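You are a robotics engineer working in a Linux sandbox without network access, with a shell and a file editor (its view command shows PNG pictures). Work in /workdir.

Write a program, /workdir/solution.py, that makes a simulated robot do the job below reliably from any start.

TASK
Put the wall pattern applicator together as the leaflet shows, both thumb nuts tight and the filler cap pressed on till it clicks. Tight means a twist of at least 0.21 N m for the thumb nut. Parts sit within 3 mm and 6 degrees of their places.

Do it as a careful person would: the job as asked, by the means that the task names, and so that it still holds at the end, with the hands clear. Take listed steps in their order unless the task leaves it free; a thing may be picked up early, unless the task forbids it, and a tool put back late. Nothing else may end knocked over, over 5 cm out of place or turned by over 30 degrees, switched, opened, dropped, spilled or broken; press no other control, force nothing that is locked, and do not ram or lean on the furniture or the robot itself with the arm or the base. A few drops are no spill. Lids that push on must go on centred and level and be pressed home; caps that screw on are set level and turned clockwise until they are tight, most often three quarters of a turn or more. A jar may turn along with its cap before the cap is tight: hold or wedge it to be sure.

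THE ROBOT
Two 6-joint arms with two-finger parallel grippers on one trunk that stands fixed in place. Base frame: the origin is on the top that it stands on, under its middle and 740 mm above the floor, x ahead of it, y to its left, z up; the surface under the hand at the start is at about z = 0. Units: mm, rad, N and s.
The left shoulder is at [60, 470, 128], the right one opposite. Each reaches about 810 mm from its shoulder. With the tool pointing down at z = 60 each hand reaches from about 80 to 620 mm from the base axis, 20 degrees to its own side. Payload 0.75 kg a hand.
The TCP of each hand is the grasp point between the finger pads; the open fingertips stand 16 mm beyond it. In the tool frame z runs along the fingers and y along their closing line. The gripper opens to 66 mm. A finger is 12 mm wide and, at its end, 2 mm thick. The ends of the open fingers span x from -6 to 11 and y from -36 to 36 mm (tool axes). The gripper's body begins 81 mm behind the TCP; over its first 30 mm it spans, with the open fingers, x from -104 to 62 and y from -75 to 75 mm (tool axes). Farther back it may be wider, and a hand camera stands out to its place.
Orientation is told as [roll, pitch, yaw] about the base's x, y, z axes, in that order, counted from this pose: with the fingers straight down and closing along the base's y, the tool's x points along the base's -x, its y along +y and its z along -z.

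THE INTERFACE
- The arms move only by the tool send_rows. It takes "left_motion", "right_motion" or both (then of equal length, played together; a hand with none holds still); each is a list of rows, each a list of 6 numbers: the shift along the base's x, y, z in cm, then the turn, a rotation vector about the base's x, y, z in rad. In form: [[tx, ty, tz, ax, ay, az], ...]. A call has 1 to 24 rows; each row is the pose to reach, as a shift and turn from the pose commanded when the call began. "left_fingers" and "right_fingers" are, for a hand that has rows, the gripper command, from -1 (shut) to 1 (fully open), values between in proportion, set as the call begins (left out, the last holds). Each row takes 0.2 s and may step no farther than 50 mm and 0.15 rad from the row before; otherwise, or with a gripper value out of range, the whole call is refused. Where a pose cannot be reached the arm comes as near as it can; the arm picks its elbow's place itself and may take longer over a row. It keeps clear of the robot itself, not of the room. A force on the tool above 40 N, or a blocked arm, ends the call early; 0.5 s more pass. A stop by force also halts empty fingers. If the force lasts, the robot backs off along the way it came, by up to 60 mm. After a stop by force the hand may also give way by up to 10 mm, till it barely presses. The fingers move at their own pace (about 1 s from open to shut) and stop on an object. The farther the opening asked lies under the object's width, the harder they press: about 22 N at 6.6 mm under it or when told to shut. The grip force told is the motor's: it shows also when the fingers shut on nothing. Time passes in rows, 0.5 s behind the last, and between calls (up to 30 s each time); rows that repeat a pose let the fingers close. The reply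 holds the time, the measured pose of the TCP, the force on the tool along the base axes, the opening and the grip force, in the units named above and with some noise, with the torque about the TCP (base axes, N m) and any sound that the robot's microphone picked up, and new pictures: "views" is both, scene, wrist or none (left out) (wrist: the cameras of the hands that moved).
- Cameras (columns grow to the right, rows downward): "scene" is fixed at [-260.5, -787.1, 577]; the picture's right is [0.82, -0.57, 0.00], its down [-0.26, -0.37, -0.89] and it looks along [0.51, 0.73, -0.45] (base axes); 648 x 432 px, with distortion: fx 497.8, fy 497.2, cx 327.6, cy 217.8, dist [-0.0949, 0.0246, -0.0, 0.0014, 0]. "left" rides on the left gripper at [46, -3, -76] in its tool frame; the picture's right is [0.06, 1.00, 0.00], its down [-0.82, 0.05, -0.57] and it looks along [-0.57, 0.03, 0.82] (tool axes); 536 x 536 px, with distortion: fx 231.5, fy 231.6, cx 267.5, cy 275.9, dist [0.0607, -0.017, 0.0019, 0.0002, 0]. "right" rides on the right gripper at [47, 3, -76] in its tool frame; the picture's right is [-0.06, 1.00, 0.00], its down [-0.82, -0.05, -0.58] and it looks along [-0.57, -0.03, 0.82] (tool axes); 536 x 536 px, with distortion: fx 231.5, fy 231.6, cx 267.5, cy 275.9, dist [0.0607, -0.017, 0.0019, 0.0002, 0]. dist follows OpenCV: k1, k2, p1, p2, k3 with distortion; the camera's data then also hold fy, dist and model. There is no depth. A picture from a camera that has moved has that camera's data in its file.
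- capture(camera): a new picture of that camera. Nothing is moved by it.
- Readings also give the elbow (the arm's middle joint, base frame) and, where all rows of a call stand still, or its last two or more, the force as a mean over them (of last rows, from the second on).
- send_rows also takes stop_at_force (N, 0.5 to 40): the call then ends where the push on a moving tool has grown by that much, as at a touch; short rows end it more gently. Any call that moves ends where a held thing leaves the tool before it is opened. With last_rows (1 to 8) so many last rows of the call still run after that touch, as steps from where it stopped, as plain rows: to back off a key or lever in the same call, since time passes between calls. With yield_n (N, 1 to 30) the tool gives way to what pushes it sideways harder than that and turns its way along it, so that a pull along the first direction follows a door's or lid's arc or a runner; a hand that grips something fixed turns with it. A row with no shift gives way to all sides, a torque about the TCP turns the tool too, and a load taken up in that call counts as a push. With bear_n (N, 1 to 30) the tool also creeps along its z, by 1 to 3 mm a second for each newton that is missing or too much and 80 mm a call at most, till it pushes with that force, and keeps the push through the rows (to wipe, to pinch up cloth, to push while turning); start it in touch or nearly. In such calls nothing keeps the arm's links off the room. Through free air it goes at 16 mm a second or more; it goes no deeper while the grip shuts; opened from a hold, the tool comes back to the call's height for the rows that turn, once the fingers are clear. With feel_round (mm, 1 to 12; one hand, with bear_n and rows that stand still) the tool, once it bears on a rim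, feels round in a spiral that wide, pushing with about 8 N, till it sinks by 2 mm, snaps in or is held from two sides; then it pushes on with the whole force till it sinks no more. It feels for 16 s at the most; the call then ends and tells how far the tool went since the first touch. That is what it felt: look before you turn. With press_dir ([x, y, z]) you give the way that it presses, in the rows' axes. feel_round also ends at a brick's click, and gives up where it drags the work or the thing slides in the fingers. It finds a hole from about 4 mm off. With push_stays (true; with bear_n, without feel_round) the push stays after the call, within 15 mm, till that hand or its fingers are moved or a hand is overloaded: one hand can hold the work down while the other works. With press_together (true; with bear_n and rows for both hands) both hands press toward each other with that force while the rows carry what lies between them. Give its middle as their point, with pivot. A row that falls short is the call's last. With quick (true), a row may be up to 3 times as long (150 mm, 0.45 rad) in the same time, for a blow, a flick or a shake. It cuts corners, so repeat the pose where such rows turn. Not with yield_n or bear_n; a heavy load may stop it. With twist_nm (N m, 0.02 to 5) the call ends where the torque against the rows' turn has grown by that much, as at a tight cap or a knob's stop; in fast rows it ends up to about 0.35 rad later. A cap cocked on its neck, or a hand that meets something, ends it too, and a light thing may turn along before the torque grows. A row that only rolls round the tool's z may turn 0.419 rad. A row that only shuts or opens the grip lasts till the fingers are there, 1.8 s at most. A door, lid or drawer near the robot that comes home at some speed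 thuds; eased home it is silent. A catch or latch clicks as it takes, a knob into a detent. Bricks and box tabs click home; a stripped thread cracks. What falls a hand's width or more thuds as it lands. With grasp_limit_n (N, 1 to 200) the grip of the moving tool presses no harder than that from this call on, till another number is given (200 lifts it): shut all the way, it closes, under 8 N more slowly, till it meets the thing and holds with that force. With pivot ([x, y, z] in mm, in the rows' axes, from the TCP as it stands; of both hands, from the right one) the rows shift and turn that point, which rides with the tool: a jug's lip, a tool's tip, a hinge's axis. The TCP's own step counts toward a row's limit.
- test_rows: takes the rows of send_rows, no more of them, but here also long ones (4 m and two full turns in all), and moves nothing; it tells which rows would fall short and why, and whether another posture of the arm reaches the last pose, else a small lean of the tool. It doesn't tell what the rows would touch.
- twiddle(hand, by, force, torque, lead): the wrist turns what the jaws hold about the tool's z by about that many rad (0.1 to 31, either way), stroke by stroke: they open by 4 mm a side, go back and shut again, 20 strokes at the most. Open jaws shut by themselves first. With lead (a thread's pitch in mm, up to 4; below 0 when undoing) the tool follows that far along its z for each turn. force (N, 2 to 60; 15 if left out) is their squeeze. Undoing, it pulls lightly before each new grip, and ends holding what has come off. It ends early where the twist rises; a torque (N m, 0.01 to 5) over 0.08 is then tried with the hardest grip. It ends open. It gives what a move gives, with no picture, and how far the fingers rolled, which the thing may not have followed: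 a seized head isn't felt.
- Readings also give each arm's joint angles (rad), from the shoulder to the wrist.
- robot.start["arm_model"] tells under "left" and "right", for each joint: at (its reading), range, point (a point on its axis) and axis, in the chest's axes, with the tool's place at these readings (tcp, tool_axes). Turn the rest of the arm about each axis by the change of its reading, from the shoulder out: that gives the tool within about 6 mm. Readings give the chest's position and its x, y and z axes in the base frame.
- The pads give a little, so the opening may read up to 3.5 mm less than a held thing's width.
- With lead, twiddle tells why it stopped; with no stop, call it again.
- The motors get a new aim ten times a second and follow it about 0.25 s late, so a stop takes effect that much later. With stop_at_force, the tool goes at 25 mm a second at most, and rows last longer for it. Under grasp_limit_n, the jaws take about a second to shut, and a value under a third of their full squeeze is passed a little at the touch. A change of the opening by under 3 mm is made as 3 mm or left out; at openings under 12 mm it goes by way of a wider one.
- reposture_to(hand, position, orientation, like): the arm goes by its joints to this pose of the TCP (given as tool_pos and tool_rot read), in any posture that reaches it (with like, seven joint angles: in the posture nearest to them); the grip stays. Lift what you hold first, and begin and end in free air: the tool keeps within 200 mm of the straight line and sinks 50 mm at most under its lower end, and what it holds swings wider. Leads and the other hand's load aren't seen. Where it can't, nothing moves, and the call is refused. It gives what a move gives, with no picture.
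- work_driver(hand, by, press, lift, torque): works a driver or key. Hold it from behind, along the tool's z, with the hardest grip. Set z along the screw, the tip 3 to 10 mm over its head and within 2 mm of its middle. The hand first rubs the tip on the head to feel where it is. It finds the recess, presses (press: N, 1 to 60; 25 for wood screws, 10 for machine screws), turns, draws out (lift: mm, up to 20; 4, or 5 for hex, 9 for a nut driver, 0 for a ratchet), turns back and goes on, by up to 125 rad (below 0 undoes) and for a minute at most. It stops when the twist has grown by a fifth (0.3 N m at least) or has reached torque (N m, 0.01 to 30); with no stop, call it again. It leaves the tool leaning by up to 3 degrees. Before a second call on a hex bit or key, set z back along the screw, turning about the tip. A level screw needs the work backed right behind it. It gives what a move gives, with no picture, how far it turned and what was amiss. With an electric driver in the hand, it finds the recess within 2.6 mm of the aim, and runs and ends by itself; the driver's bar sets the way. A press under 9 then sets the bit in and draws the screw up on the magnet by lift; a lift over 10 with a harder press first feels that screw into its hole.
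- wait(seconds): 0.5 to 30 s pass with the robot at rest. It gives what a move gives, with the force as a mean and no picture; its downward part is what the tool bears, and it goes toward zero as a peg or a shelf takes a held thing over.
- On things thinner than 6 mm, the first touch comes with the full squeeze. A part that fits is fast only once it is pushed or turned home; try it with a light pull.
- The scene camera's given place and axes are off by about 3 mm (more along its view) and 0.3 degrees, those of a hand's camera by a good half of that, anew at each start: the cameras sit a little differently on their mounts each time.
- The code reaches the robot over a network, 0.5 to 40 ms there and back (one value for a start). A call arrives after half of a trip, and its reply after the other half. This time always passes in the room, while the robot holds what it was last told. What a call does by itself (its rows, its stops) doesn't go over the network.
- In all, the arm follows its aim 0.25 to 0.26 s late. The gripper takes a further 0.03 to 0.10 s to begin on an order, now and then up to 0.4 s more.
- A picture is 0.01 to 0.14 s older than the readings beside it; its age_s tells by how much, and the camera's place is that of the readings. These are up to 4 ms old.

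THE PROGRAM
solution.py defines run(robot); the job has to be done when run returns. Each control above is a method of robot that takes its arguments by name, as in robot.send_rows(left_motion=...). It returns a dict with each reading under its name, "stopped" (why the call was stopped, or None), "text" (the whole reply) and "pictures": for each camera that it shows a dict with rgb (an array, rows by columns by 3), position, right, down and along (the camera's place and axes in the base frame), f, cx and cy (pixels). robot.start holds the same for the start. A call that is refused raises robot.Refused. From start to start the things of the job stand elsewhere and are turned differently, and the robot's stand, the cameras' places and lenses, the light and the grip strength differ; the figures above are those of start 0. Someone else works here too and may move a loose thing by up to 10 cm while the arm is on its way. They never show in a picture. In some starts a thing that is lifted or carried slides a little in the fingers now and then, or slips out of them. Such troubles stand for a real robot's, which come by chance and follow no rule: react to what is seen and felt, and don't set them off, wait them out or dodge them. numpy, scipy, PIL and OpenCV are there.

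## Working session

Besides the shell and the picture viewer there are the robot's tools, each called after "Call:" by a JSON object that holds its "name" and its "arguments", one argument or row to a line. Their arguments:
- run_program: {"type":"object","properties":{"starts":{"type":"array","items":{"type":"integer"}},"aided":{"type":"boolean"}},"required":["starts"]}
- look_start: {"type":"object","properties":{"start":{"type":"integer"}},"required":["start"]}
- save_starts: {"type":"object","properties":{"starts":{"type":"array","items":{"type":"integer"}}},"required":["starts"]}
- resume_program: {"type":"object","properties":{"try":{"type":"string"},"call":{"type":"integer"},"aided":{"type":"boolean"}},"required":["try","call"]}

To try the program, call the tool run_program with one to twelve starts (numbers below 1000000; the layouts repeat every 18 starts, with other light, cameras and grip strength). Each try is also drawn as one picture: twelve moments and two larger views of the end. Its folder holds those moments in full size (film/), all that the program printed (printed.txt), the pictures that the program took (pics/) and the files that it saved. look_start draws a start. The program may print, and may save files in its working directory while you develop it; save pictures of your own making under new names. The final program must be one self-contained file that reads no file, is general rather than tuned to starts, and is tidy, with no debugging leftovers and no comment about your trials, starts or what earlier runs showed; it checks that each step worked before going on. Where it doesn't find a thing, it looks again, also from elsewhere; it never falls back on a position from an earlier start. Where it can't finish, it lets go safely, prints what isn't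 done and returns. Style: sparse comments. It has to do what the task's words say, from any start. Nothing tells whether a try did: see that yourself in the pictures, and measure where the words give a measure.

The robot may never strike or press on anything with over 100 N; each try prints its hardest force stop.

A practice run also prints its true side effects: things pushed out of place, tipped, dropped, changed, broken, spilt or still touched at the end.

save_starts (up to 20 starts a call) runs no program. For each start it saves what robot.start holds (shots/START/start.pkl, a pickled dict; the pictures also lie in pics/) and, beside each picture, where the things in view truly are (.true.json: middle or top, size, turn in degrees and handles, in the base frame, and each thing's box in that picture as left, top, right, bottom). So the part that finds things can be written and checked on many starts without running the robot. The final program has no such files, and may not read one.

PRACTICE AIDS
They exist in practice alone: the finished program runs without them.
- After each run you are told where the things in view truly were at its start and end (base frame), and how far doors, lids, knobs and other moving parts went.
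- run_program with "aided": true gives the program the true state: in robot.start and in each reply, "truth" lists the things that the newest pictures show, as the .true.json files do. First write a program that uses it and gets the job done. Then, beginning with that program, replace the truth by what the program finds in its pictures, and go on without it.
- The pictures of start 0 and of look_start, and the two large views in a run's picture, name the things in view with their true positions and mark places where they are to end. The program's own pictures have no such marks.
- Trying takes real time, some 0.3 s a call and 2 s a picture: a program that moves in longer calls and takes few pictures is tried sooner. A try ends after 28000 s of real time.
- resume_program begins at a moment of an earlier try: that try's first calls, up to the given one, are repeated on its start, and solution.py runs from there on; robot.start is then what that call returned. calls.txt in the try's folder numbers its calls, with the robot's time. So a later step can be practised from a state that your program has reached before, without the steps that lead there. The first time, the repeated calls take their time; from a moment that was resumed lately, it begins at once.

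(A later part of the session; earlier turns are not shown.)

```bash
cd /workdir && cat p/2_view.py p/3_parts.py
```

```text
# ---------------------------------------------------------------- shapes

def hull(corners):
    """A convex solid as rows (normal, offset); inside, every row is negative."""
    planes = ConvexHull(corners).equations
    return planes[np.unique(planes.round(4), axis=0, return_index=True)[1]]


def cuboid(low, high):
    return np.c_[np.r_[np.eye(3), -np.eye(3)], np.r_[-np.maximum(low, high), np.minimum(low, high)]]


def moved(solids, M):
    back = inv(M)
    return [solid @ back for solid in solids]


def hidden(solids, eye, points, grow):
    """Which points lie behind or inside the solids, grown by so many mm, seen from the eye."""
    mask = np.zeros(len(points), bool)
    rays = points - eye
    for solid in solids:
        slope = rays @ solid[:, :3].T + 1e-12
        t = (grow - solid[:, 3] - solid[:, :3] @ eye) / slope
        mask |= np.where(slope < 0, t, 0).max(1) < np.where(slope < 0, 1, t).min(1).clip(None, 1)
    return mask


def clearance(solids, points):
    return min(((points @ solid[:, :3].T + solid[:, 3]).max(1).min(initial=np.inf) for solid in solids), default=np.inf)


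class Shape:
    """Edges to look for in pictures, with solids and surface points to keep clear of."""

    def __init__(self, spacing):
        self.spacing = spacing
        self.points, self.tangents, self.cloud = (np.zeros((0, 3)) for _ in range(3))
        self.solids, self.bulks, self.barrels = [], [], []

    def edges(self, points, tangents):
        self.points = np.r_[self.points, points]
        self.tangents = np.r_[self.tangents, np.broadcast_to(tangents, points.shape)]

    def line(self, a, b, spacing=None):
        a, b = np.array(a, float), np.array(b, float)
        length = norm(b - a)
        n = max(1, round(length / (spacing or self.spacing)))
        end = min(0.25, 0.8 / length)
        self.edges(a + (end + (1 - 2 * end) * (np.arange(n)[:, None] + 0.5) / n) * (b - a), (b - a) / length)

    def outline(self, corners, spacing=None):
        for a, b in zip(corners, corners[1:] + corners[:1]):
            self.line(a, b, spacing)

    def rectangle(self, x0, x1, y0, y1, z, spacing=None):
        self.outline([(x0, y0, z), (x1, y0, z), (x1, y1, z), (x0, y1, z)], spacing)

    def circle(self, centre, radius, n, axis=2):
        a = np.arange(n) * 2 * math.pi / n
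        plane = np.roll(np.eye(3), -axis - 1, 0)[:2]
        self.edges(centre + radius * np.c_[np.cos(a), np.sin(a)] @ plane, np.c_[-np.sin(a), np.cos(a)] @ plane)

    def box(self, low, high, drawn=False, grain=5):
        self.solids.append(cuboid(low, high))
        self.bulks.append(np.array(list(itertools.product(*zip(low, high))), float))
        steps = [np.linspace(a, b, math.ceil(abs(b - a) / grain) + 1) for a, b in zip(low, high)]
        grid = np.stack(np.meshgrid(*steps), -1).reshape(-1, 3)
        self.cloud = np.r_[self.cloud, grid[((grid == low) | (grid == high)).any(1)]]
        if drawn:
            for z in low[2], high[2]:
                self.rectangle(low[0], high[0], low[1], high[1], z)
            for x, y in itertools.product((low[0], high[0]), (low[1], high[1])):
                self.line((x, y, low[2]), (x, y, high[2]), 2)

    def barrel(self, foot, radius, length, n=0, axis=2):
        axes, foot = np.roll(np.eye(3), -axis - 1, 0), np.array(foot, float)
        sides = 8 if radius < 5 else 20
        a = np.arange(sides) * 2 * math.pi / sides
        ring = np.c_[np.cos(a), np.sin(a)] @ axes[:2]
        normals = np.r_[ring, [axes[2], -axes[2]]]
        self.solids.append(np.c_[normals, -normals @ foot - np.r_[[radius * math.cos(a[1] / 2)] * sides, length, 0]])
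        along = np.linspace(0, length, math.ceil(length / 5) + 1)[:, None, None] * axes[2]
        self.bulks.append((foot + radius * ring + along[[0, -1]]).reshape(-1, 3))
        self.cloud = np.r_[self.cloud, (foot + radius * ring + along).reshape(-1, 3), [foot, foot + length * axes[2]]]
        if n:
            self.barrels.append((foot, axes[2], radius, length * np.linspace(0.15, 0.85, n)[:, None]))

    @cached_property
    def middle(self):
        return (self.cloud.min(0) + self.cloud.max(0)) / 2

    @cached_property
    def radius(self):
        return norm(self.cloud - self.middle, axis=1).max()

    def seen_from(self, eye):
        """Edge points and tangents that the shape itself does not hide."""
        points, tangents = [self.points], [self.tangents]
        for foot, axis, radius, heights in self.barrels:
            out = eye - foot - axis * ((eye - foot) @ axis)
            k = min(radius / norm(out), 1)
            out = out / norm(out)
            across = np.cross(axis, out) * math.sqrt(1 - k * k)
            for side in -1, 1:
                points.append(foot + radius * (k * out + side * across) + heights * axis)
                tangents.append(np.broadcast_to(axis, points[-1].shape))
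        points, tangents = np.concatenate(points), np.concatenate(tangents)
        shown = ~hidden(self.solids, eye, points, -0.15)
        return points[shown], tangents[shown]


FINGER = np.array([(-1.4, 0, 16.6), (8.4, 0, 16.6), (8.4, 1.9, 16.6), (-1.4, 1.9, 16.6), (16.7, 20.3, -25),
                   (-16, 20.3, -25), (-27, 3, -55), (24, 3, -55), (24, 30, -60), (-27, 30, -60)])
FINGER_SOLID = hull(FINGER)
PADS, TIPS = 12 * Z, 16.6 * Z
PALM = [((-35, -75, -112), (25, 75, -75)), ((-105, -23, -128), (-35, 23, -80)),
        ((25, -12, -100), (53, 12, -52)), ((-40, -40, -235), (62, 40, -100))]
PALM_SOLIDS = [cuboid(*box) for box in PALM]
PALM_CORNERS = np.array([corner for box in PALM for corner in itertools.product(*zip(*box))], float)


def finger_solids(width):
    solid = FINGER_SOLID @ shift(y=-width / 2)
    return [solid, solid * [1, -1, 1, 1]]


def finger_corners(width):
    corners = FINGER + width / 2 * Y
    return [corners, corners * [1, -1, 1]]


def finger_shape(width):
    shape = Shape(1.5)
    for s in -1, 1:
        y = s * width / 2
        shape.line((8.42, y + s * 1.88, 16.6), (16.65, y + s * 20.32, -25))
        shape.line((-1.4, y - s * 0.08, 16.6), (-23.56, y + s * 6.02, -45))
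        shape.line((-1.4, y - s * 0.08, 16.6), (8.42, y - s * 0.08, 16.6), 1)
    return shape


# ---------------------------------------------------------------- pictures

HUES = {"red": (345, 26, 0.45), "orange": (11, 17, 0.35), "wood": (28, 16, 0.25), "yellow": (38.5, 22, 0.25),
        "green": (95, 70, 0.15), "blue": (205, 35, 0.45)}  # first hue, span, least saturation
TINTS = {name: k for k, name in enumerate(["bare", "pale", *HUES])}


def camera_pose(picture):
    u, _, v = np.linalg.svd(np.array([picture["right"], picture["down"], picture["along"]]).T)
    M = shift(*picture["position"])
    M[:3, :3] = u @ v
    return M


class View:
    """A picture from a wrist camera."""

    def __init__(self, arm, picture):
        self.arm, self.q, self.width = arm, arm.q.copy(), arm.width
        self.rgb = picture["rgb"]
        self.size = self.rgb.shape[0]
        self.lens = np.array([[picture["f"], 0, picture["cx"]], [0, picture["fy"], picture["cy"]], [0, 0, 1]])
        self.dist = np.array(picture["dist"], float)
        self.update()

    def update(self):
        self.tool = self.arm.tool(self.q)
        self.pose = self.tool @ self.arm.mount
        self.eye, self.back = self.pose[:3, 3], inv(self.pose)

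    def pixels(self, points):
        points = apply(self.back, points)
        k1, k2, p1, p2 = self.dist[:4]
        x, y = (np.clip(points[..., i] / np.maximum(points[..., 2], 1e-3), -1.6, 1.6) for i in (0, 1))
        r = x * x + y * y
        k = 1 + r * (k1 + k2 * r)
        u = x * k + 2 * p1 * x * y + p2 * (r + 2 * x * x)
        v = y * k + p1 * (r + 2 * y * y) + 2 * p2 * x * y
        return np.stack([u, v], -1) * self.lens.diagonal()[:2] + self.lens[:2, 2]

    def ground(self, pixels, z):
        """Where the pixels' rays meet the level z."""
        flat = cv2.undistortPoints(np.array(pixels, float).reshape(-1, 1, 2), self.lens, self.dist)[:, 0]
        rays = np.c_[flat, np.ones(len(flat))] @ self.pose[:3, :3].T
        return self.eye + rays * ((z - self.eye[2]) / np.minimum(rays[:, 2], -1e-3))[:, None]

    @property
    @lru_cache(8)
    def image(self):
        return cv2.GaussianBlur(self.rgb.astype(np.float32), (0, 0), 0.6)

    @cached_property
    def free(self):
        """Pixels that the fingers leave free."""
        mask = np.ones((self.size, self.size), np.uint8)
        t = np.linspace(0, 1, 7)[:, None, None, None]
        for corners in finger_corners(self.width):
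            chords = (t * corners[:, None] + (1 - t) * corners).reshape(-1, 3)
            cv2.fillConvexPoly(mask, cv2.convexHull(self.pixels(apply(self.tool, chords)).astype(np.int32)), 0)
        mask[[0, -1]] = mask[:, [0, -1]] = mask[int(0.8 * self.size):] = 0
        return cv2.erode(mask, np.ones((7, 7))) > 0

    def sample(self, layer, pixels):
        at = (pixels + 0.5).astype(int).clip(0, self.size - 1)
        return layer[at[..., 1], at[..., 0]]

    def shows(self, points):
        return self.sample(self.free, self.pixels(points))

    @property
    @lru_cache(12)
    def contrast(self):
        """How well an edge of each of eight directions fits at each pixel."""
        image = cv2.GaussianBlur(self.image, (0, 0), 0.8)
        gx, gy = cv2.Sobel(image, -1, 1, 0) / 8, cv2.Sobel(image, -1, 0, 1) / 8
        xx, xy, yy = (gx * gx).sum(2), (gx * gy).sum(2), (gy * gy).sum(2)
        slopes = [np.sqrt(np.abs(xx * c * c + 2 * xy * c * s + yy * s * s))
                  for c, s in ((math.cos(a), math.sin(a)) for a in np.arange(8) * math.pi / 8)]
        total = np.sqrt(xx + yy) + 8
        return np.array([100 * (slopes[k] - slopes[k - 4]) / total * self.free for k in range(8)], np.int8)

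    @cached_property
    def tints(self):
        """For each pixel, a bit for each of TINTS that it has."""
        top, bottom = self.image.max(2), self.image.min(2)
        bare = (top - bottom < 0.25 * top) & (top > 60) & (top < 230) & self.free
        table = np.median(self.image[bare if bare.sum() > 2000 else self.free], 0) + 1
        for spread in (161, 161), (61, 61):
            ratio = self.image / table
            top, bottom = ratio.max(2), ratio.min(2)
            bare = ((top - bottom < 0.12 * top) & (top > 0.7) & (top < 1.17) & self.free).astype(np.float32)[..., None]
            table = (cv2.blur(self.image * bare, spread) + 0.01 * table) / (cv2.blur(bare, spread)[..., None] + 0.01)
        hue, saturation, value = cv2.split(cv2.cvtColor((self.image / table).astype(np.float32), cv2.COLOR_RGB2HSV))
        grey = (saturation < 0.22) & (value > 0.55)
        pale = grey & (value + 2.5 * saturation * (abs(hue - 50) < 25) > 1.17)
        hues = [(saturation > least) & (value > 0.3) & ((hue - low) % 360 < span) for low, span, least in HUES.values()]
        return np.packbits(np.dstack([grey & ~pale, pale, *hues]), axis=-1)

    def tints_at(self, pixels):
        return np.unpackbits(self.sample(self.tints, pixels), axis=-1)


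# ---------------------------------------------------------------- fitting shapes to pictures

def trace(view, shape, M, blinds=None):
    """The shape's visible edge points with their pixels and the edges' normals there."""
    points, tangents = shape.seen_from(apply(inv(M), view.eye))
    world = apply(M, points)
    pixels = view.pixels(world)
    keep = (pixels > 4).all(1) & (pixels < view.size - 5).all(1)
    if blinds is not None:
        keep &= ~hidden(moved(finger_solids(view.width), view.tool), view.eye, world, 1.3)
        keep &= ~hidden(blinds, view.eye, world, 0.8)
    along = view.pixels(world[keep] + 0.1 * tangents[keep] @ M[:3, :3].T) - pixels[keep]
    along /= norm(along, axis=1, keepdims=True) + 1e-12
    return points[keep], pixels[keep], along[:, ::-1] * [-1, 1]


def match(view, pixels, normals, reach):
    """Offset along each normal to the likeliest edge within reach, and a weight for it."""
    steps = np.arange(-reach - 1.5, reach + 1.6, 0.5)
    line = pixels[:, None] + normals[:, None] * steps[:, None]
    aside = (normals[:, ::-1] * [-1, 1])[:, None]
    profile = sum(cv2.remap(view.image, (line + k * aside).astype(np.float32), None, cv2.INTER_CUBIC,
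                            borderMode=cv2.BORDER_REPLICATE) for k in (-1, 0, 1)) / 3
    slope = norm(profile[:, 2:] - profile[:, :-2], axis=2)
    before, here, after = slope[:, :-2], slope[:, 1:-1], slope[:, 2:]
    merit = ((here >= after) & (here > before)) * np.minimum(here, 25) * np.exp(-1.4 * (steps[2:-2] / reach) ** 2)
    best = np.arange(len(pixels)), merit.argmax(1)
    a, b, c = before[best], here[best], after[best]
    offset = steps[2:-2][best[1]] + 0.25 * (a - c) / np.minimum(a - 2 * b + c, -1e-6)
    return offset, ((merit[best] > 0) & (b > 4.5)) * np.minimum(b / 20, 1)


Fit = namedtuple("Fit", "pose score count information")


def fit(shape, M, views, doubt, reaches=(4, 3, 2, 1.5), blinds=(), axes=None):
    """Refines the pose M; doubt is how far off it may be along and about the given axes."""
    axes = placed(np.eye(4), M[:3, 3]) if axes is None else axes
    local = inv(axes) @ M
    prior = np.diag(1 / np.array(doubt, float) ** 2)
    d, information, good, count = np.zeros(6), prior, 0, 0
    for reach in (*reaches, reaches[-1]):
        M = axes @ exp(d) @ local
        slopes, offsets, weights = [], [], []
        for view in views:
            points, pixels, normals = trace(view, shape, M, blinds)
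            if len(points):
                world = apply(M, points)
                push = np.stack([((view.pixels(world + 0.01 * e) - pixels) * normals).sum(1) * 100
                                 for e in axes[:3, :3].T], 1)
                slopes.append(np.c_[push, np.cross(apply(exp(d) @ local, points) - d[:3], push)])
                for store, value in zip((offsets, weights), match(view, pixels, normals, reach)):
                    store.append(value)
        if not slopes:
            return Fit(M, 0, 0, prior)
        J, offset, weight = np.concatenate(slopes), np.concatenate(offsets), np.concatenate(weights)
        step = np.zeros(6)
        for scale in 0.6, 0.4, 0.25, 0.25:
            w = weight ** 2 / (1 + ((offset - J @ step) / (scale * reach)) ** 2)
            information = J.T @ (J * w[:, None]) + prior
            step = np.linalg.solve(information, J.T @ (w * offset) - prior @ d)
        d = d + step
        good, count = ((np.abs(offset - J @ step) < 0.7) & (weight > 0)).sum(), len(offset)
    return Fit(axes @ exp(d) @ local, good / count, count, information)


def search(shape, guesses, views, reach, step, best=3, slack=0):
    """Slides each guess over the table and returns the poses whose edges fit best; views may differ by slack steps."""
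    span = np.arange(-reach, reach + 0.01, step)
    moves = np.stack(np.meshgrid(span, span), -1).reshape(-1, 2)
    found = []
    for M in guesses:
        total, count = np.zeros(len(moves)), 10
        for view in views:
            points, pixels, normals = trace(view, shape, M)
            pick = np.flatnonzero(view.sample(view.free, pixels))
            pick = pick[::1 + len(pick) // 120]
            world, pixels = apply(M, points[pick]), pixels[pick]
            way = np.round(np.arctan2(normals[pick, 1], normals[pick, 0]) * 8 / math.pi).astype(int) % 8
            drift = np.stack([view.pixels(world + e) - pixels for e in (X, Y)], 1)
            at = (pixels[:, None] + moves @ drift + 0.5).astype(int).clip(0, view.size - 1)
            merit = view.contrast[way[:, None], at[..., 1], at[..., 0]].sum(0).astype(np.float32)
            near = cv2.dilate(merit.reshape(len(span), -1), np.ones((2 * slack + 1,) * 2)).ravel()
            total += 0.8 * near + 0.2 * merit
            count += len(pick)
        found.append((total.max() / count, shift(*moves[total.argmax()]) @ M))
    return [M for _, M in sorted(found, key=lambda f: -f[0])[:best]]


def best_fit(shape, guesses, views, doubt, **options):
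    return max((fit(shape, M, views, doubt, **options) for M in guesses),
               key=lambda f: f.score * f.count / (f.count + 10))


# ---------------------------------------------------------------- the kit

TOP = 56  # the frame's top above the table
RAIL = 107  # pockets and studs lie this far to each side
STUD, PIN, SLOT, NECK = -26, 26, 86, (120, -50)


def frame_shape():
    shape = Shape(4)
    for s in -1, 1:
        shape.box((-88, s * 96, 0), (140, s * 118, TOP))
        shape.line((-88, s * 118, TOP), (140, s * 118, TOP))
        shape.line((-88, s * 96, TOP), (83, s * 96, TOP))
        shape.line((-88, s * 96, TOP), (-88, s * 118, TOP))
        for x in -88, 140:
            shape.line((x, s * 118, 28), (x, s * 118, TOP))
        for x in -52, 0, 52:
            shape.rectangle(x - 10.4, x + 10.4, s * RAIL - 7.4, s * RAIL + 7.4, TOP, 2)
        for x in SLOT - 2, SLOT + 2:
            shape.line((x, s * 96, TOP), (x, s * RAIL, TOP), 2)
        shape.line((SLOT - 2, s * RAIL, TOP), (SLOT + 2, s * RAIL, TOP), 2)
        shape.barrel((STUD, s * RAIL, TOP), 3, 34)
        shape.barrel((PIN, s * RAIL, TOP), 3, 28)
    shape.box((96, -96, 0), (140, 96, TOP))
    shape.line((96, -96, TOP), (96, 96, TOP))
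    shape.line((140, -118, TOP), (140, 118, TOP))
    shape.box((-88, -96, 0), (-83, 96, 42))
    for x in -88, -83:
        shape.line((x, -96, 42), (x, 96, 42))
    shape.barrel((*NECK, TOP), 10, 8, 3)
    for radius in 10, 6.5:
        shape.circle((*NECK, TOP + 8), radius, 24)
    shape.barrel((140, 0, 40), 15, 94, axis=0)
    return shape


def block_shape():
    shape = Shape(1.6)
    half = [(10, 0), (10, 26), (7.3, 26), (4.3, 22), (4.3, 12.5)]
    profile = half + [(-x, z) for x, z in half[::-1]]
    for y in -7, 7:
        shape.outline([(x, y, z) for x, z in profile])
    for x, z in profile:
        if z != 22:
            shape.line((x, -7, z), (x, 7, z))
    shape.box((-10, -7, 0), (10, 7, 12.5))
    for s in -1, 1:
        shape.box((s * 10, -7, 0), (s * 4.3, 7, 22))
        shape.box((s * 10, -7, 0), (s * 7.3, 7, 26))
    return shape


def roller_shape(radius, end):
    shape = Shape(4)
    shape.barrel((0, 4 - end, 0), radius, 2 * end - 8, 20, axis=1)
    shape.barrel((0, -end, 0), 24.8, 2 * end, axis=1)
    for s in -1, 1:
        shape.circle((0, s * end, 0), 24.8, 40, axis=1)
        shape.barrel((0, s * 83 - 8, 0), 9.9, 16, 8, axis=1)
        shape.circle((0, s * 75, 0), 9.9, 16, axis=1)
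        shape.circle((0, s * 95, 0), 6.2, 12, axis=1)
        shape.barrel((0, s * 105.5 - 10.5, 0), 3.8, 21, 4, axis=1)
    return shape


def wiper_shape():
    shape = Shape(5)
    shape.box((-1.5, -106, 0), (1.5, 106, 33), drawn=True)
    shape.box((-6, -69, 33), (6, 69, 45), drawn=True)
    return shape


def stand_shape():
    shape = Shape(4)
    shape.box((-118, -14, 0), (118, 14, 20), drawn=True)
    return shape


def bar_shape():
    shape = Shape(3)
    shape.box((-68, -10, 0), (68, 10, 10), drawn=True)
    for x, z in itertools.product((STUD, PIN), (0, 10)):
        shape.circle((x, 0, z), 3.5, 16)
    return shape


def nut_shape():
    shape = Shape(2)
    shape.barrel((0, 0, 6), 14.1, 10, 4)
    shape.barrel((0, 0, 0), 7, 6)
    for z, radius, n in (6, 14.1, 30), (16, 14.1, 30), (16, 3, 14), (0, 3, 14), (0, 7, 20):
        shape.circle((0, 0, z), radius, n)
    return shape


def cap_shape():
    shape = Shape(2)
    shape.barrel((0, 0, 0), 13.8, 15, 5)
    shape.barrel((0, 0, 0), 12.8, 16)
    for z, radius in (0, 10.3), (0, 13.8), (15.6, 13.2):
        shape.circle((0, 0, z), radius, 30)
    return shape


FRAME = frame_shape()
```

```bash
cd /workdir && cat p/4_calib.py p/5_plan.py p/6_find.py
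```

```text
# ---------------------------------------------------------------- calibration

def heading(arm, point):
    x, y, _ = point - shoulder(arm.side)
    return math.atan2(y, x)


def outward(azimuth, tilt=0.0, lean=0.0, spin=0.0):
    """Tool orientation that points down, tilted away along the azimuth."""
    return turn(azimuth * Z) @ turn(-tilt * Y) @ turn(lean * X) @ turn(spin * Z) @ DOWN


def around_shoulder(arm, azimuth, radius, z, tilt=0):
    a = SIDE[arm.side] * azimuth * DEG
    x, y, _ = shoulder(arm.side)
    return placed(outward(a, tilt * DEG), (x + radius * math.cos(a), y + radius * math.sin(a), z))


def viewpoint(arm, point, distance, tilt=0, lean=0, spin=0):
    """Joints that show the point above the fingertips, tilting farther as the reach needs it."""
    for more in range(0, 65, 5):
        R = outward(heading(arm, point), (tilt + more) * DEG, lean * DEG, spin * DEG)
        q = arm.solve(placed(R, point - R[:3, :3] @ (arm.mount[:3, 3] + distance * np.array([-0.15, 0, 0.99]))))
        if q is not None and q[2] > 0.65:
            return q
    return None


def find_mount(arm, views):
    """Finds how the camera sits on the hand from the fingers' outline."""
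    blend = copy.copy(views[0])
    blend.rgb = np.mean([view.rgb for view in views], 0)
    guesses = [blend.pose @ shift(*offset) @ blend.back @ blend.tool
               for offset in itertools.product((-4, -2, 0, 2, 4), (-4, -2, 0, 2, 4), (-3, 3))]
    found = best_fit(finger_shape(blend.width), guesses, [blend], [2, 2, 2, 0.002, 0.002, 0.002],
                     reaches=(6, 5, 3, 2), blinds=None, axes=blend.pose)
    if found.score > 0.5:
        arm.mount = inv(found.pose) @ blend.pose


def frame_outline(views):
    """Rough middle and turn (but for quarter turns) of the green frame."""
    x, y = np.meshgrid(np.arange(0, 800, 4.0), np.arange(-600, 600, 4.0))
    grid = np.stack([x, y, np.full_like(x, TOP - 10)], -1)
    votes, seen = 0, 0
    for view in views:
        pixels = view.pixels(grid)
        free = view.sample(view.free, pixels)
        votes, seen = votes + free * view.tints_at(pixels)[..., TINTS["green"]], seen + free
    mask = cv2.morphologyEx((votes > 0.45 * seen).astype(np.uint8), cv2.MORPH_OPEN, np.ones((7, 7)))
    n, labels, stats, _ = cv2.connectedComponentsWithStats(mask)
    if n < 2 or stats[1:, 4].max() < 1200:
        return None
    middle, _, angle = cv2.minAreaRect(grid[labels == 1 + stats[1:, 4].argmax()][:, :2].astype(np.float32))
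    return shift(*middle) @ turn(angle * DEG * Z)


def sight_frame(view, guesses, wide):
    """Fits the frame in one picture and keeps the result to calibrate that arm."""
    if wide:
        tips = [(0, 0, 0), (0.05, 0, 0), (-0.05, 0, 0), (0, 0.05, 0), (0, -0.05, 0)]
        eye = shift(*view.eye)
        guesses = [eye @ turn(tip) @ inv(eye) @ M @ turn(a * Z)
                   for M in guesses for tip in tips for a in np.arange(-0.09, 0.1, 0.03)]
        guesses = [placed(M, (*view.ground(view.pixels(M[:3, 3]), 0)[0, :2], 0)) for M in guesses]
    guesses = search(FRAME, guesses, [view], 44 if wide else 14, 2, 4 if wide else 1)
    M = best_fit(FRAME, guesses, [view], [15] * 3 + [0.06] * 3, reaches=(8, 6, 4, 3, 2)).pose
    found = fit(FRAME, M, [view], [15] * 3 + [0.06] * 3, (2, 1.5), axes=M)
    if found.score < 0.65 or found.count < 150:
        return None
    lever = inv(found.pose) @ view.pose
    carry = np.block([[np.eye(3), np.cross(np.eye(3), lever[:3, 3])], [np.zeros((3, 3)), np.eye(3)]])
    spread = np.linalg.inv(found.information) + carry @ np.diag([0.25 ** 2] * 3 + [6e-4 ** 2] * 3) @ carry.T
    view.arm.sightings.append((view.q, lever, np.linalg.cholesky(np.linalg.inv(spread)).T))
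    return found.pose


def calibrate(arms, frame):
    """Fits each arm's errors and the frame's pose to all sightings; returns that pose."""
    doubt = np.r_[[0.05] * 6, [4] * 3, [0.6] * 3, [0.003] * 3]

    def pose(x):
        return shift(*x[:2]) @ turn(x[2] * Z)

    def misfit(x):
        out = []
        for arm, fix in zip(arms, x[3:].reshape(2, -1)):
            out.append(fix / doubt)
            for q, lever, weight in arm.sightings:
                out.append(weight @ log(lever @ inv(arm.tool(q, fix) @ arm.mount) @ pose(x)))
        return np.concatenate(out)

    start = np.r_[frame[:2, 3], math.atan2(frame[1, 0], frame[0, 0]), arms[0].fix, arms[1].fix]
    x = least_squares(misfit, start, loss="soft_l1", f_scale=3, x_scale=np.r_[5, 5, 0.02, doubt, doubt],
                      ftol=1e-3, max_nfev=15).x
    arms[0].fix, arms[1].fix = x[3:].reshape(2, -1)
    return pose(x)


# ---------------------------------------------------------------- parts and ways to hold them

Hold = namedtuple("Hold", "pose width cost")
Patch = namedtuple("Patch", "tint length width level")
HALVES = [np.eye(4), turn(math.pi * Z)]
ROUND = [turn(a * DEG * Z) for a in range(0, 360, 30)]
UPRIGHT = (-54, -47, *range(-40, 41, 10), 47, 54)
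AROUND, DIAMETERS = range(-180, 180, 10), range(0, 180, 15)


def holds(centre, width, spins, reach, tilts=UPRIGHT, leans=(0,), ahead=2.0, cost=0.0):
    """Tool poses in a part's axes; the fingertips pass the centre by reach."""
    return [Hold(shift(*centre) @ turn(lean * DEG * Y) @ turn((spin + flip) * DEG * Z) @ DOWN @ turn(tilt * DEG * Y)
                 @ shift(-ahead, 0, reach - 16.6), width, cost)
            for lean in leans for spin in spins for flip in (0, 180) for tilt in tilts]


class Kind:
    """A sort of thing: how it looks from above, how it can lie, how it is held to go in and otherwise."""

    def __init__(self, name, shape, patch, turns=((0, 0, 0),), lifts=(0,), twins=HALVES, grips=(), others=(),
                 entry=0, loose=1):
        self.name, self.shape, self.patch, self.lifts, self.twins = name, shape, patch, lifts, twins
        self.grips, self.holds = list(grips), [*grips, *others]
        self.entry, self.loose = entry, loose  # it enters its seat so far and is let go so far above it
        self.long = patch.length > patch.width
        extent = np.ptp(shape.cloud, axis=0)
        self.lengthwise = turn((extent[1] > 2 * extent[0]) * math.pi / 2 * Z)
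        self.rests = [self.settled(turn(np.multiply(angles, DEG)) @ self.lengthwise) for angles in turns]
        self.steady = [rest for rest, angles in zip(self.rests, turns) if sum(angles) % 90 == 0]

    def settled(self, M):
        """The pose of this orientation that rests on the table at the origin."""
        return shift(*-apply(M, self.shape.middle)[:2], -apply(M, self.shape.cloud)[:, 2].min()) @ M

    @cached_property
    def stances(self):
        """The poses to try at a patch of its tint."""
        poses = []
        for rest, yaw in itertools.product(self.rests, (-2, 0, 2, 178, 180, 182) if self.long else range(0, 360, 10)):
            M = turn(yaw * DEG * Z) @ rest
            if all(apart(M @ twin, other)[1] > 0.01 for twin in self.twins for other in poses):
                poses.append(M)
        return poses


def roller(name, tint, radius, end):
    return Kind(name, roller_shape(radius, end), Patch(tint, 149, 48, 35), lifts=(15, 0), entry=14, loose=2,
                grips=holds((0, 0, 0), 50, [90], 3, leans=(-27, -20, 0, 20, 27)))


BLOCK = Kind("bearing block", block_shape(), Patch("pale", 20, 20, 14),
             [(0, 0, 0), (90, 0, 0), (0, 90, 0), (180, 0, 0)], entry=12, loose=3, grips=holds((0, 0, 13), 14, [0], 3),
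             others=holds((0, 0, 10), 14, [0], 3, AROUND, cost=1) + holds((0, 0, 12), 20, [90], 2, AROUND, cost=1.5))
SPONGE, PATTERN, SCOOP = ROLLERS = [roller("sponge roller", "yellow", 25.15, 73.8),
                                    roller("pattern roller", "red", 25.15, 74.4),
                                    roller("scoop roller", "blue", 25.6, 73.6)]
WIPER = Kind("wiper", wiper_shape(), Patch("pale", 212, 33, 5), [(0, 0, 0), (82, 0, 0), (180, 0, 0)], entry=15.5,
             grips=[hold for y in (0, -25, 25) for hold in holds((0, y, 39), 12, [90], 5, cost=abs(y) / 40)],
             others=[hold for y in (-35, 35) for s in (-1, 1)
                     for hold in holds((-1.5 * s, y, 22.5), 45.5, [90], 4.4, [0], [82 * s], cost=1)])
BAR = Kind("keeper bar", bar_shape(), Patch("pale", 136, 20, 10), [(0, 0, 0), (25, 0, 0), (90, 0, 0)], (0, 8), entry=20,
           grips=holds((0, 0, 7), 20, [0], 5) + holds((0, 0, 7), 20, [0], 2, cost=1.5))
NUT = Kind("thumb nut", nut_shape(), Patch("yellow", 28, 28, 14), [(0, 0, 0), (40, 0, 0), (90, 0, 0), (180, 0, 0)],
           twins=ROUND, entry=10, grips=holds((0, 0, 10), 28, DIAMETERS, 6, [0], ahead=0),
           others=holds((0, 0, 10), 28, DIAMETERS, 5) + holds((0, 0, 9), 28, DIAMETERS, 2, AROUND, cost=1.5))
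CAP = Kind("filler cap", cap_shape(), Patch("orange", 28, 28, 14), [(0, 0, 0), (90, 0, 0), (180, 0, 0)],
           twins=ROUND, entry=8, loose=2, grips=holds((0, 0, 10), 28, DIAMETERS, 5),
           others=holds((0, 0, 8), 28, DIAMETERS, 2, AROUND, cost=1.5))
STAND = Kind("wiper stand", stand_shape(), Patch("wood", 236, 28, 14))


class Part:
    def __init__(self, kind, pose=None):
        self.kind, self.shape, self.pose = kind, kind.shape, pose
        self.known, self.seated, self.fast = pose is not None, False, False

    @property
    def middle(self):
        return apply(self.pose, self.shape.middle)

    def meets(self, other):
        points = apply(inv(other.pose) @ self.pose, np.r_[self.shape.cloud, [self.shape.middle]])
        return norm(self.middle - other.middle) < 14 or clearance(other.shape.solids, points) < -4.5


def surroundings():
    """The leaflet that leans beyond the frame's handle, and the jig, in the frame's axes."""
    shape = Shape(1)
    for k in range(9):
        shape.box((215 + 22 * k, 22, 0), (237 + 22 * k, 458, 30 * k + 35), grain=20)
    shape.box((-100, -130, 0), (152, 130, 24), grain=8)
    return shape


def body():
    """The robot's trunk and the feet of its arms."""
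    shape = Shape(1)
    shape.barrel((0, 0, 0), 52, 40)
    shape.barrel((0, 0, 0), 28, 400)
    for side, (radius, height) in itertools.product(SIDE, ((105, 25), (78, 87), (63, 170))):
        shape.barrel((*shoulder(side)[:2], 0), radius, height)
    return shape


def guard():
    """The space round the arms' feet that the robot keeps its hands out of."""
    shape = Shape(1)
    for side, (z, radius, height) in itertools.product(SIDE, ((0, 109, 25), (30, 119, 57))):
        shape.barrel((*shoulder(side)[:2], z), radius, height)
    return shape


def hand():
    shape = Shape(1)
    for box in *PALM, ((-16, -45, -25), (17, 45, 17)), ((-27, -55, -75), (25, 55, -25)):
        shape.box(*box, grain=12)
    return shape


SURROUNDINGS, GUARD, OTHER_HAND = surroundings(), guard(), hand()
ROBOT = [(body(), np.eye(4)), (GUARD, np.eye(4))]
FINGER_POINTS = np.array([FINGER[a] + t * (FINGER[b] - FINGER[a]) for t in np.linspace(0, 1, 9)
                          for a, b in ((0, 1), (2, 3), (2, 4), (3, 5), (0, 6), (1, 7))])


def room(tool, opening, things, table=0.0):
    """The hand's least distance from the things and from a table at that level."""
    fingers = FINGER_POINTS + opening / 2 * Y
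    points = apply(tool, np.r_[fingers, fingers * [1, -1, 1], PALM_CORNERS])
    least = points[:, 2].min() - table
    solids, wrist = finger_solids(opening) + PALM_SOLIDS, apply(tool, -100 * Z)
    for shape, M in things:
        if norm(apply(M, shape.middle) - wrist) < shape.radius + 175:
            cloud = apply(inv(tool) @ M, shape.cloud)
            cloud = cloud[(np.abs(cloud[:, :2]) < 125).all(1) & (cloud[:, 2] < 36)]
            if len(cloud):
                least = min(least, clearance(solids, cloud), clearance(shape.solids, apply(inv(M), points)))
    return least


def passable(tool, opening, things, table, least):
    return all(room(shift(*up * way_out(tool)) @ tool, opening, things, table) > least for up in (0, 12, 30))


def table_under(part, pose):
    """The lowest level that the fingers may come to at this part; they may brush the table beside a long one."""
    return min(0, apply(pose, part.shape.cloud)[:, 2].min()) - 3 * part.kind.long


def strain(arm, tool):
    """How awkward it is for the arm to work at this pose; None where it cannot."""
    low = arm.solve(tool, -0.04)
    if low is None or arm.solve(shift(z=30) @ tool, -0.02) is None:
        return None
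    margin = np.minimum(low - LOW, HIGH - low)
    return ((0.12 / (margin + 0.05)).clip(0.25).sum() - 1.5 + (low[5] / 2.5) ** 2 + 8 * max(0, 1.0 - low[2]) ** 2
            + 3.5 * (1 + tool[2, 2]))


# ---------------------------------------------------------------- finding things

CELL = 3


class Overview:
    """The tints that some views show, as seen from straight above."""

    def __init__(self, views, centre=(360, 0), reach=(390, 640)):
        self.views, self.levels = views, {}
        spans = (np.arange(c - r, c + r, CELL) for c, r in zip(centre, reach))
        self.cells = np.stack(np.meshgrid(*spans, indexing="ij"), -1)

    def layer(self, tint, z):
        if z not in self.levels:
            grid = np.dstack([self.cells, np.full(self.cells.shape[:2], z)])
            total, weights = 0, 1e-9
            for view in self.views:
                pixels = view.pixels(grid)
                tints = view.tints_at(pixels)
                weight = view.sample(view.free, pixels) * (300 / norm(grid - view.eye, axis=-1)) ** 4
                weight *= 1 - 0.9 * tints[..., TINTS["green"]]
                total, weights = total + tints * weight[..., None], weights + weight
            self.levels[z] = (total / weights[..., None]).astype(np.float16)
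        return self.levels[z][..., TINTS[tint]].astype(np.float32)

    def covered(self, things, z, margin=0):
        """The cells where the things reach above the level z."""
        mask = np.zeros(self.cells.shape[:2], np.uint8)
        for shape, M in things:
            for corners in shape.bulks:
                corners = apply(M, corners)
                if corners[:, 2].max() > z:
                    cells = np.round((corners[:, :2] - self.cells[0, 0]) / CELL).astype(np.int32)
                    cv2.fillConvexPoly(mask, cv2.convexHull(cells[:, ::-1].copy()), 1)
        return cv2.dilate(mask, np.ones((2 * margin + 1,) * 2)) > 0

    def peaks(self, patch, lift, count, things):
        """Poses where the tint stands out in the patch's outline, off the things, with how well it does."""
        z = patch.level + lift
        layer, bare = self.layer(patch.tint, z), self.layer("bare", z)
        span = np.arange(-(patch.length // 2 // CELL) - 4, patch.length // 2 // CELL + 5) * CELL
        x, y = np.meshgrid(span, span, indexing="ij")
        yaws = np.arange(0, 180, 3) * DEG if patch.length > patch.width else [0]
        merits = []
        for a in yaws:
            along, across = x * math.cos(a) + y * math.sin(a), y * math.cos(a) - x * math.sin(a)
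            out = np.maximum(abs(along) - patch.length / 2, abs(across) - patch.width / 2)
            out = out if len(yaws) > 1 else np.hypot(x, y) - patch.width / 2
            inner, ring = out < -1, (out > 3) & (out < 10)
            merits.append(cv2.filter2D(layer, -1, inner / inner.sum() - ring / ring.sum())
                          * cv2.filter2D(0.5 + 0.5 * bare, -1, ring / ring.sum()))
        merit, yaw = np.max(merits, 0) * ~self.covered(things, lift + 9), np.argmax(merits, 0)
        tops = np.argwhere((merit >= cv2.dilate(merit, np.ones((9, 9)))) & (merit > 0.05))
        tops = sorted(map(tuple, tops), key=lambda top: -merit[top])[:count]
        return [(merit[top], shift(*self.cells[top], lift) @ turn(yaws[yaw[top]] * Z)) for top in tops]

    def clutter(self, things):
        """Whatever else stands on the table, as clouds of points."""
        clouds = []
        for z, top in (5, 8), (14, 18), (35, 38), (50, 60):
            mask = ((self.layer("bare", z) < 0.25) & ~self.covered(things, 0, 3 + z // 3)).astype(np.uint8)
            mask = cv2.morphologyEx(mask, cv2.MORPH_OPEN, np.ones((3, 3)))
            inside = cv2.erode(mask, np.ones((3, 3)))
            inside[::4, ::4] = 0
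            clouds += [(*cell, top) for cell in self.cells[mask > inside]]
        clouds, shapes = np.array(clouds, float).reshape(-1, 3), []
        for tile in np.unique(clouds[:, :2] // 150, axis=0):
            shapes.append(Shape(1))
            shapes[-1].cloud = clouds[(clouds[:, :2] // 150 == tile).all(1)]
        return shapes


def evidence(found):
    """How strongly a fit speaks for its pose; parts mostly stand upright."""
    return (found.score - 0.4) * math.sqrt(found.count) * (1.15 if found.pose[2, 2] > 0.95 else 1)


def recognise(kind, guesses, views, blinds):
    """The guess that fits best in the nearest views, and how well; the views need not quite agree."""
    middle = apply(guesses[0], kind.shape.middle)
    outline = apply(guesses[0], kind.shape.cloud[::7])

    def worth(view):
        return (view.shows(outline) & ~hidden(blinds, view.eye, outline, 0)).mean() ** 3 / norm(view.eye - middle)

    views = [view for view in sorted(views, key=worth)[-3:] if worth(view) > 1e-4]
    if not views:
        return 0, guesses[0]
    upright = [M for M in guesses if M[2, 2] > 0.95]
    trials = [[fit(kind.shape, search(kind.shape, [M], [view], 3, 1)[0], [view], [2, 2, 0.3, 0.01, 0.01, 0.08],
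                   (2, 1.5), blinds, shift(*apply(M, kind.shape.middle))) for view in views]
              for some in (upright, [M for M in guesses if M[2, 2] <= 0.95])
              for M in search(kind.shape, some, views, 15 if kind.long else 9, 1.5, 2, slack=2)]
    fits = max(trials, key=lambda fits: sum(map(evidence, fits)))
    return np.mean([found.score * found.count / (found.count + 5) for found in fits]), fits[-1].pose


def candidates(kind, count, overview, lifts, things, blinds):
    """Poses in which the overview may show things of that kind, each with its merit."""
    found = []
    for lift in lifts:
        for merit, M in overview.peaks(kind.patch, lift, 3 * count + 3, things):
            score, pose = recognise(kind, [M @ stance for stance in kind.stances], overview.views, blinds)
            found.append((score + 0.25 * merit - 0.05 * (lift not in kind.lifts), pose))
    return found


def measure(part, views, blinds):
    """The part's pose from close by, whichever way it lies."""
    kind, shape, middle = part.kind, part.shape, part.middle
    x, y, _ = (part.pose @ inv(kind.lengthwise))[:3, 0]
    foot = shift(*middle[:2], apply(part.pose, shape.cloud)[:, 2].min()) @ turn(math.atan2(y, x) * Z)
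    swings = (-0.03, 0, 0.03) if kind.long else (-0.12, 0, 0.12)
    near = [shift(*middle + z * Z) @ turn(a * Z) @ shift(*-middle) @ part.pose for a in swings for z in range(-8, 9, 4)]
    far = [shift(z=z) @ foot @ stance for stance in kind.stances for z in (-3, 3, -foot[2, 3])[:2 + (foot[2, 3] > 6)]]

    def fitted(M, tilt, reaches=(4, 3, 2, 1.5)):
        return fit(shape, M, views, [4, 4, 4, tilt, tilt, 0.2], reaches, blinds, shift(*apply(M, shape.middle)))

    guesses = search(shape, near, views, 14, 1) + search(shape, far, views, 14, 1, 4)
    best = max((fitted(M, 0.005) for M in guesses), key=evidence)
    pivot = shift(*apply(best.pose, shape.middle)) @ placed(foot, (0, 0, 0))
    tips = [(0, 0), (0.2, 0), (-0.2, 0)] + [(0, k * (0.05 if kind.long else 0.2)) for k in (-1, 1)]
    tipped = [pivot @ turn((*tip, 0)) @ inv(pivot) @ best.pose for tip in tips]
    tipped = max((fitted(M, 0.2, (7, 5, 3, 2, 1.5)) for M in tipped), key=evidence)
    if evidence(tipped) > (1.5 if kind is WIPER else 1.12) * evidence(best):
        best = tipped
    return best._replace(pose=min((best.pose @ twin for twin in kind.twins), key=lambda M: apart(M, part.pose)[1]))
```

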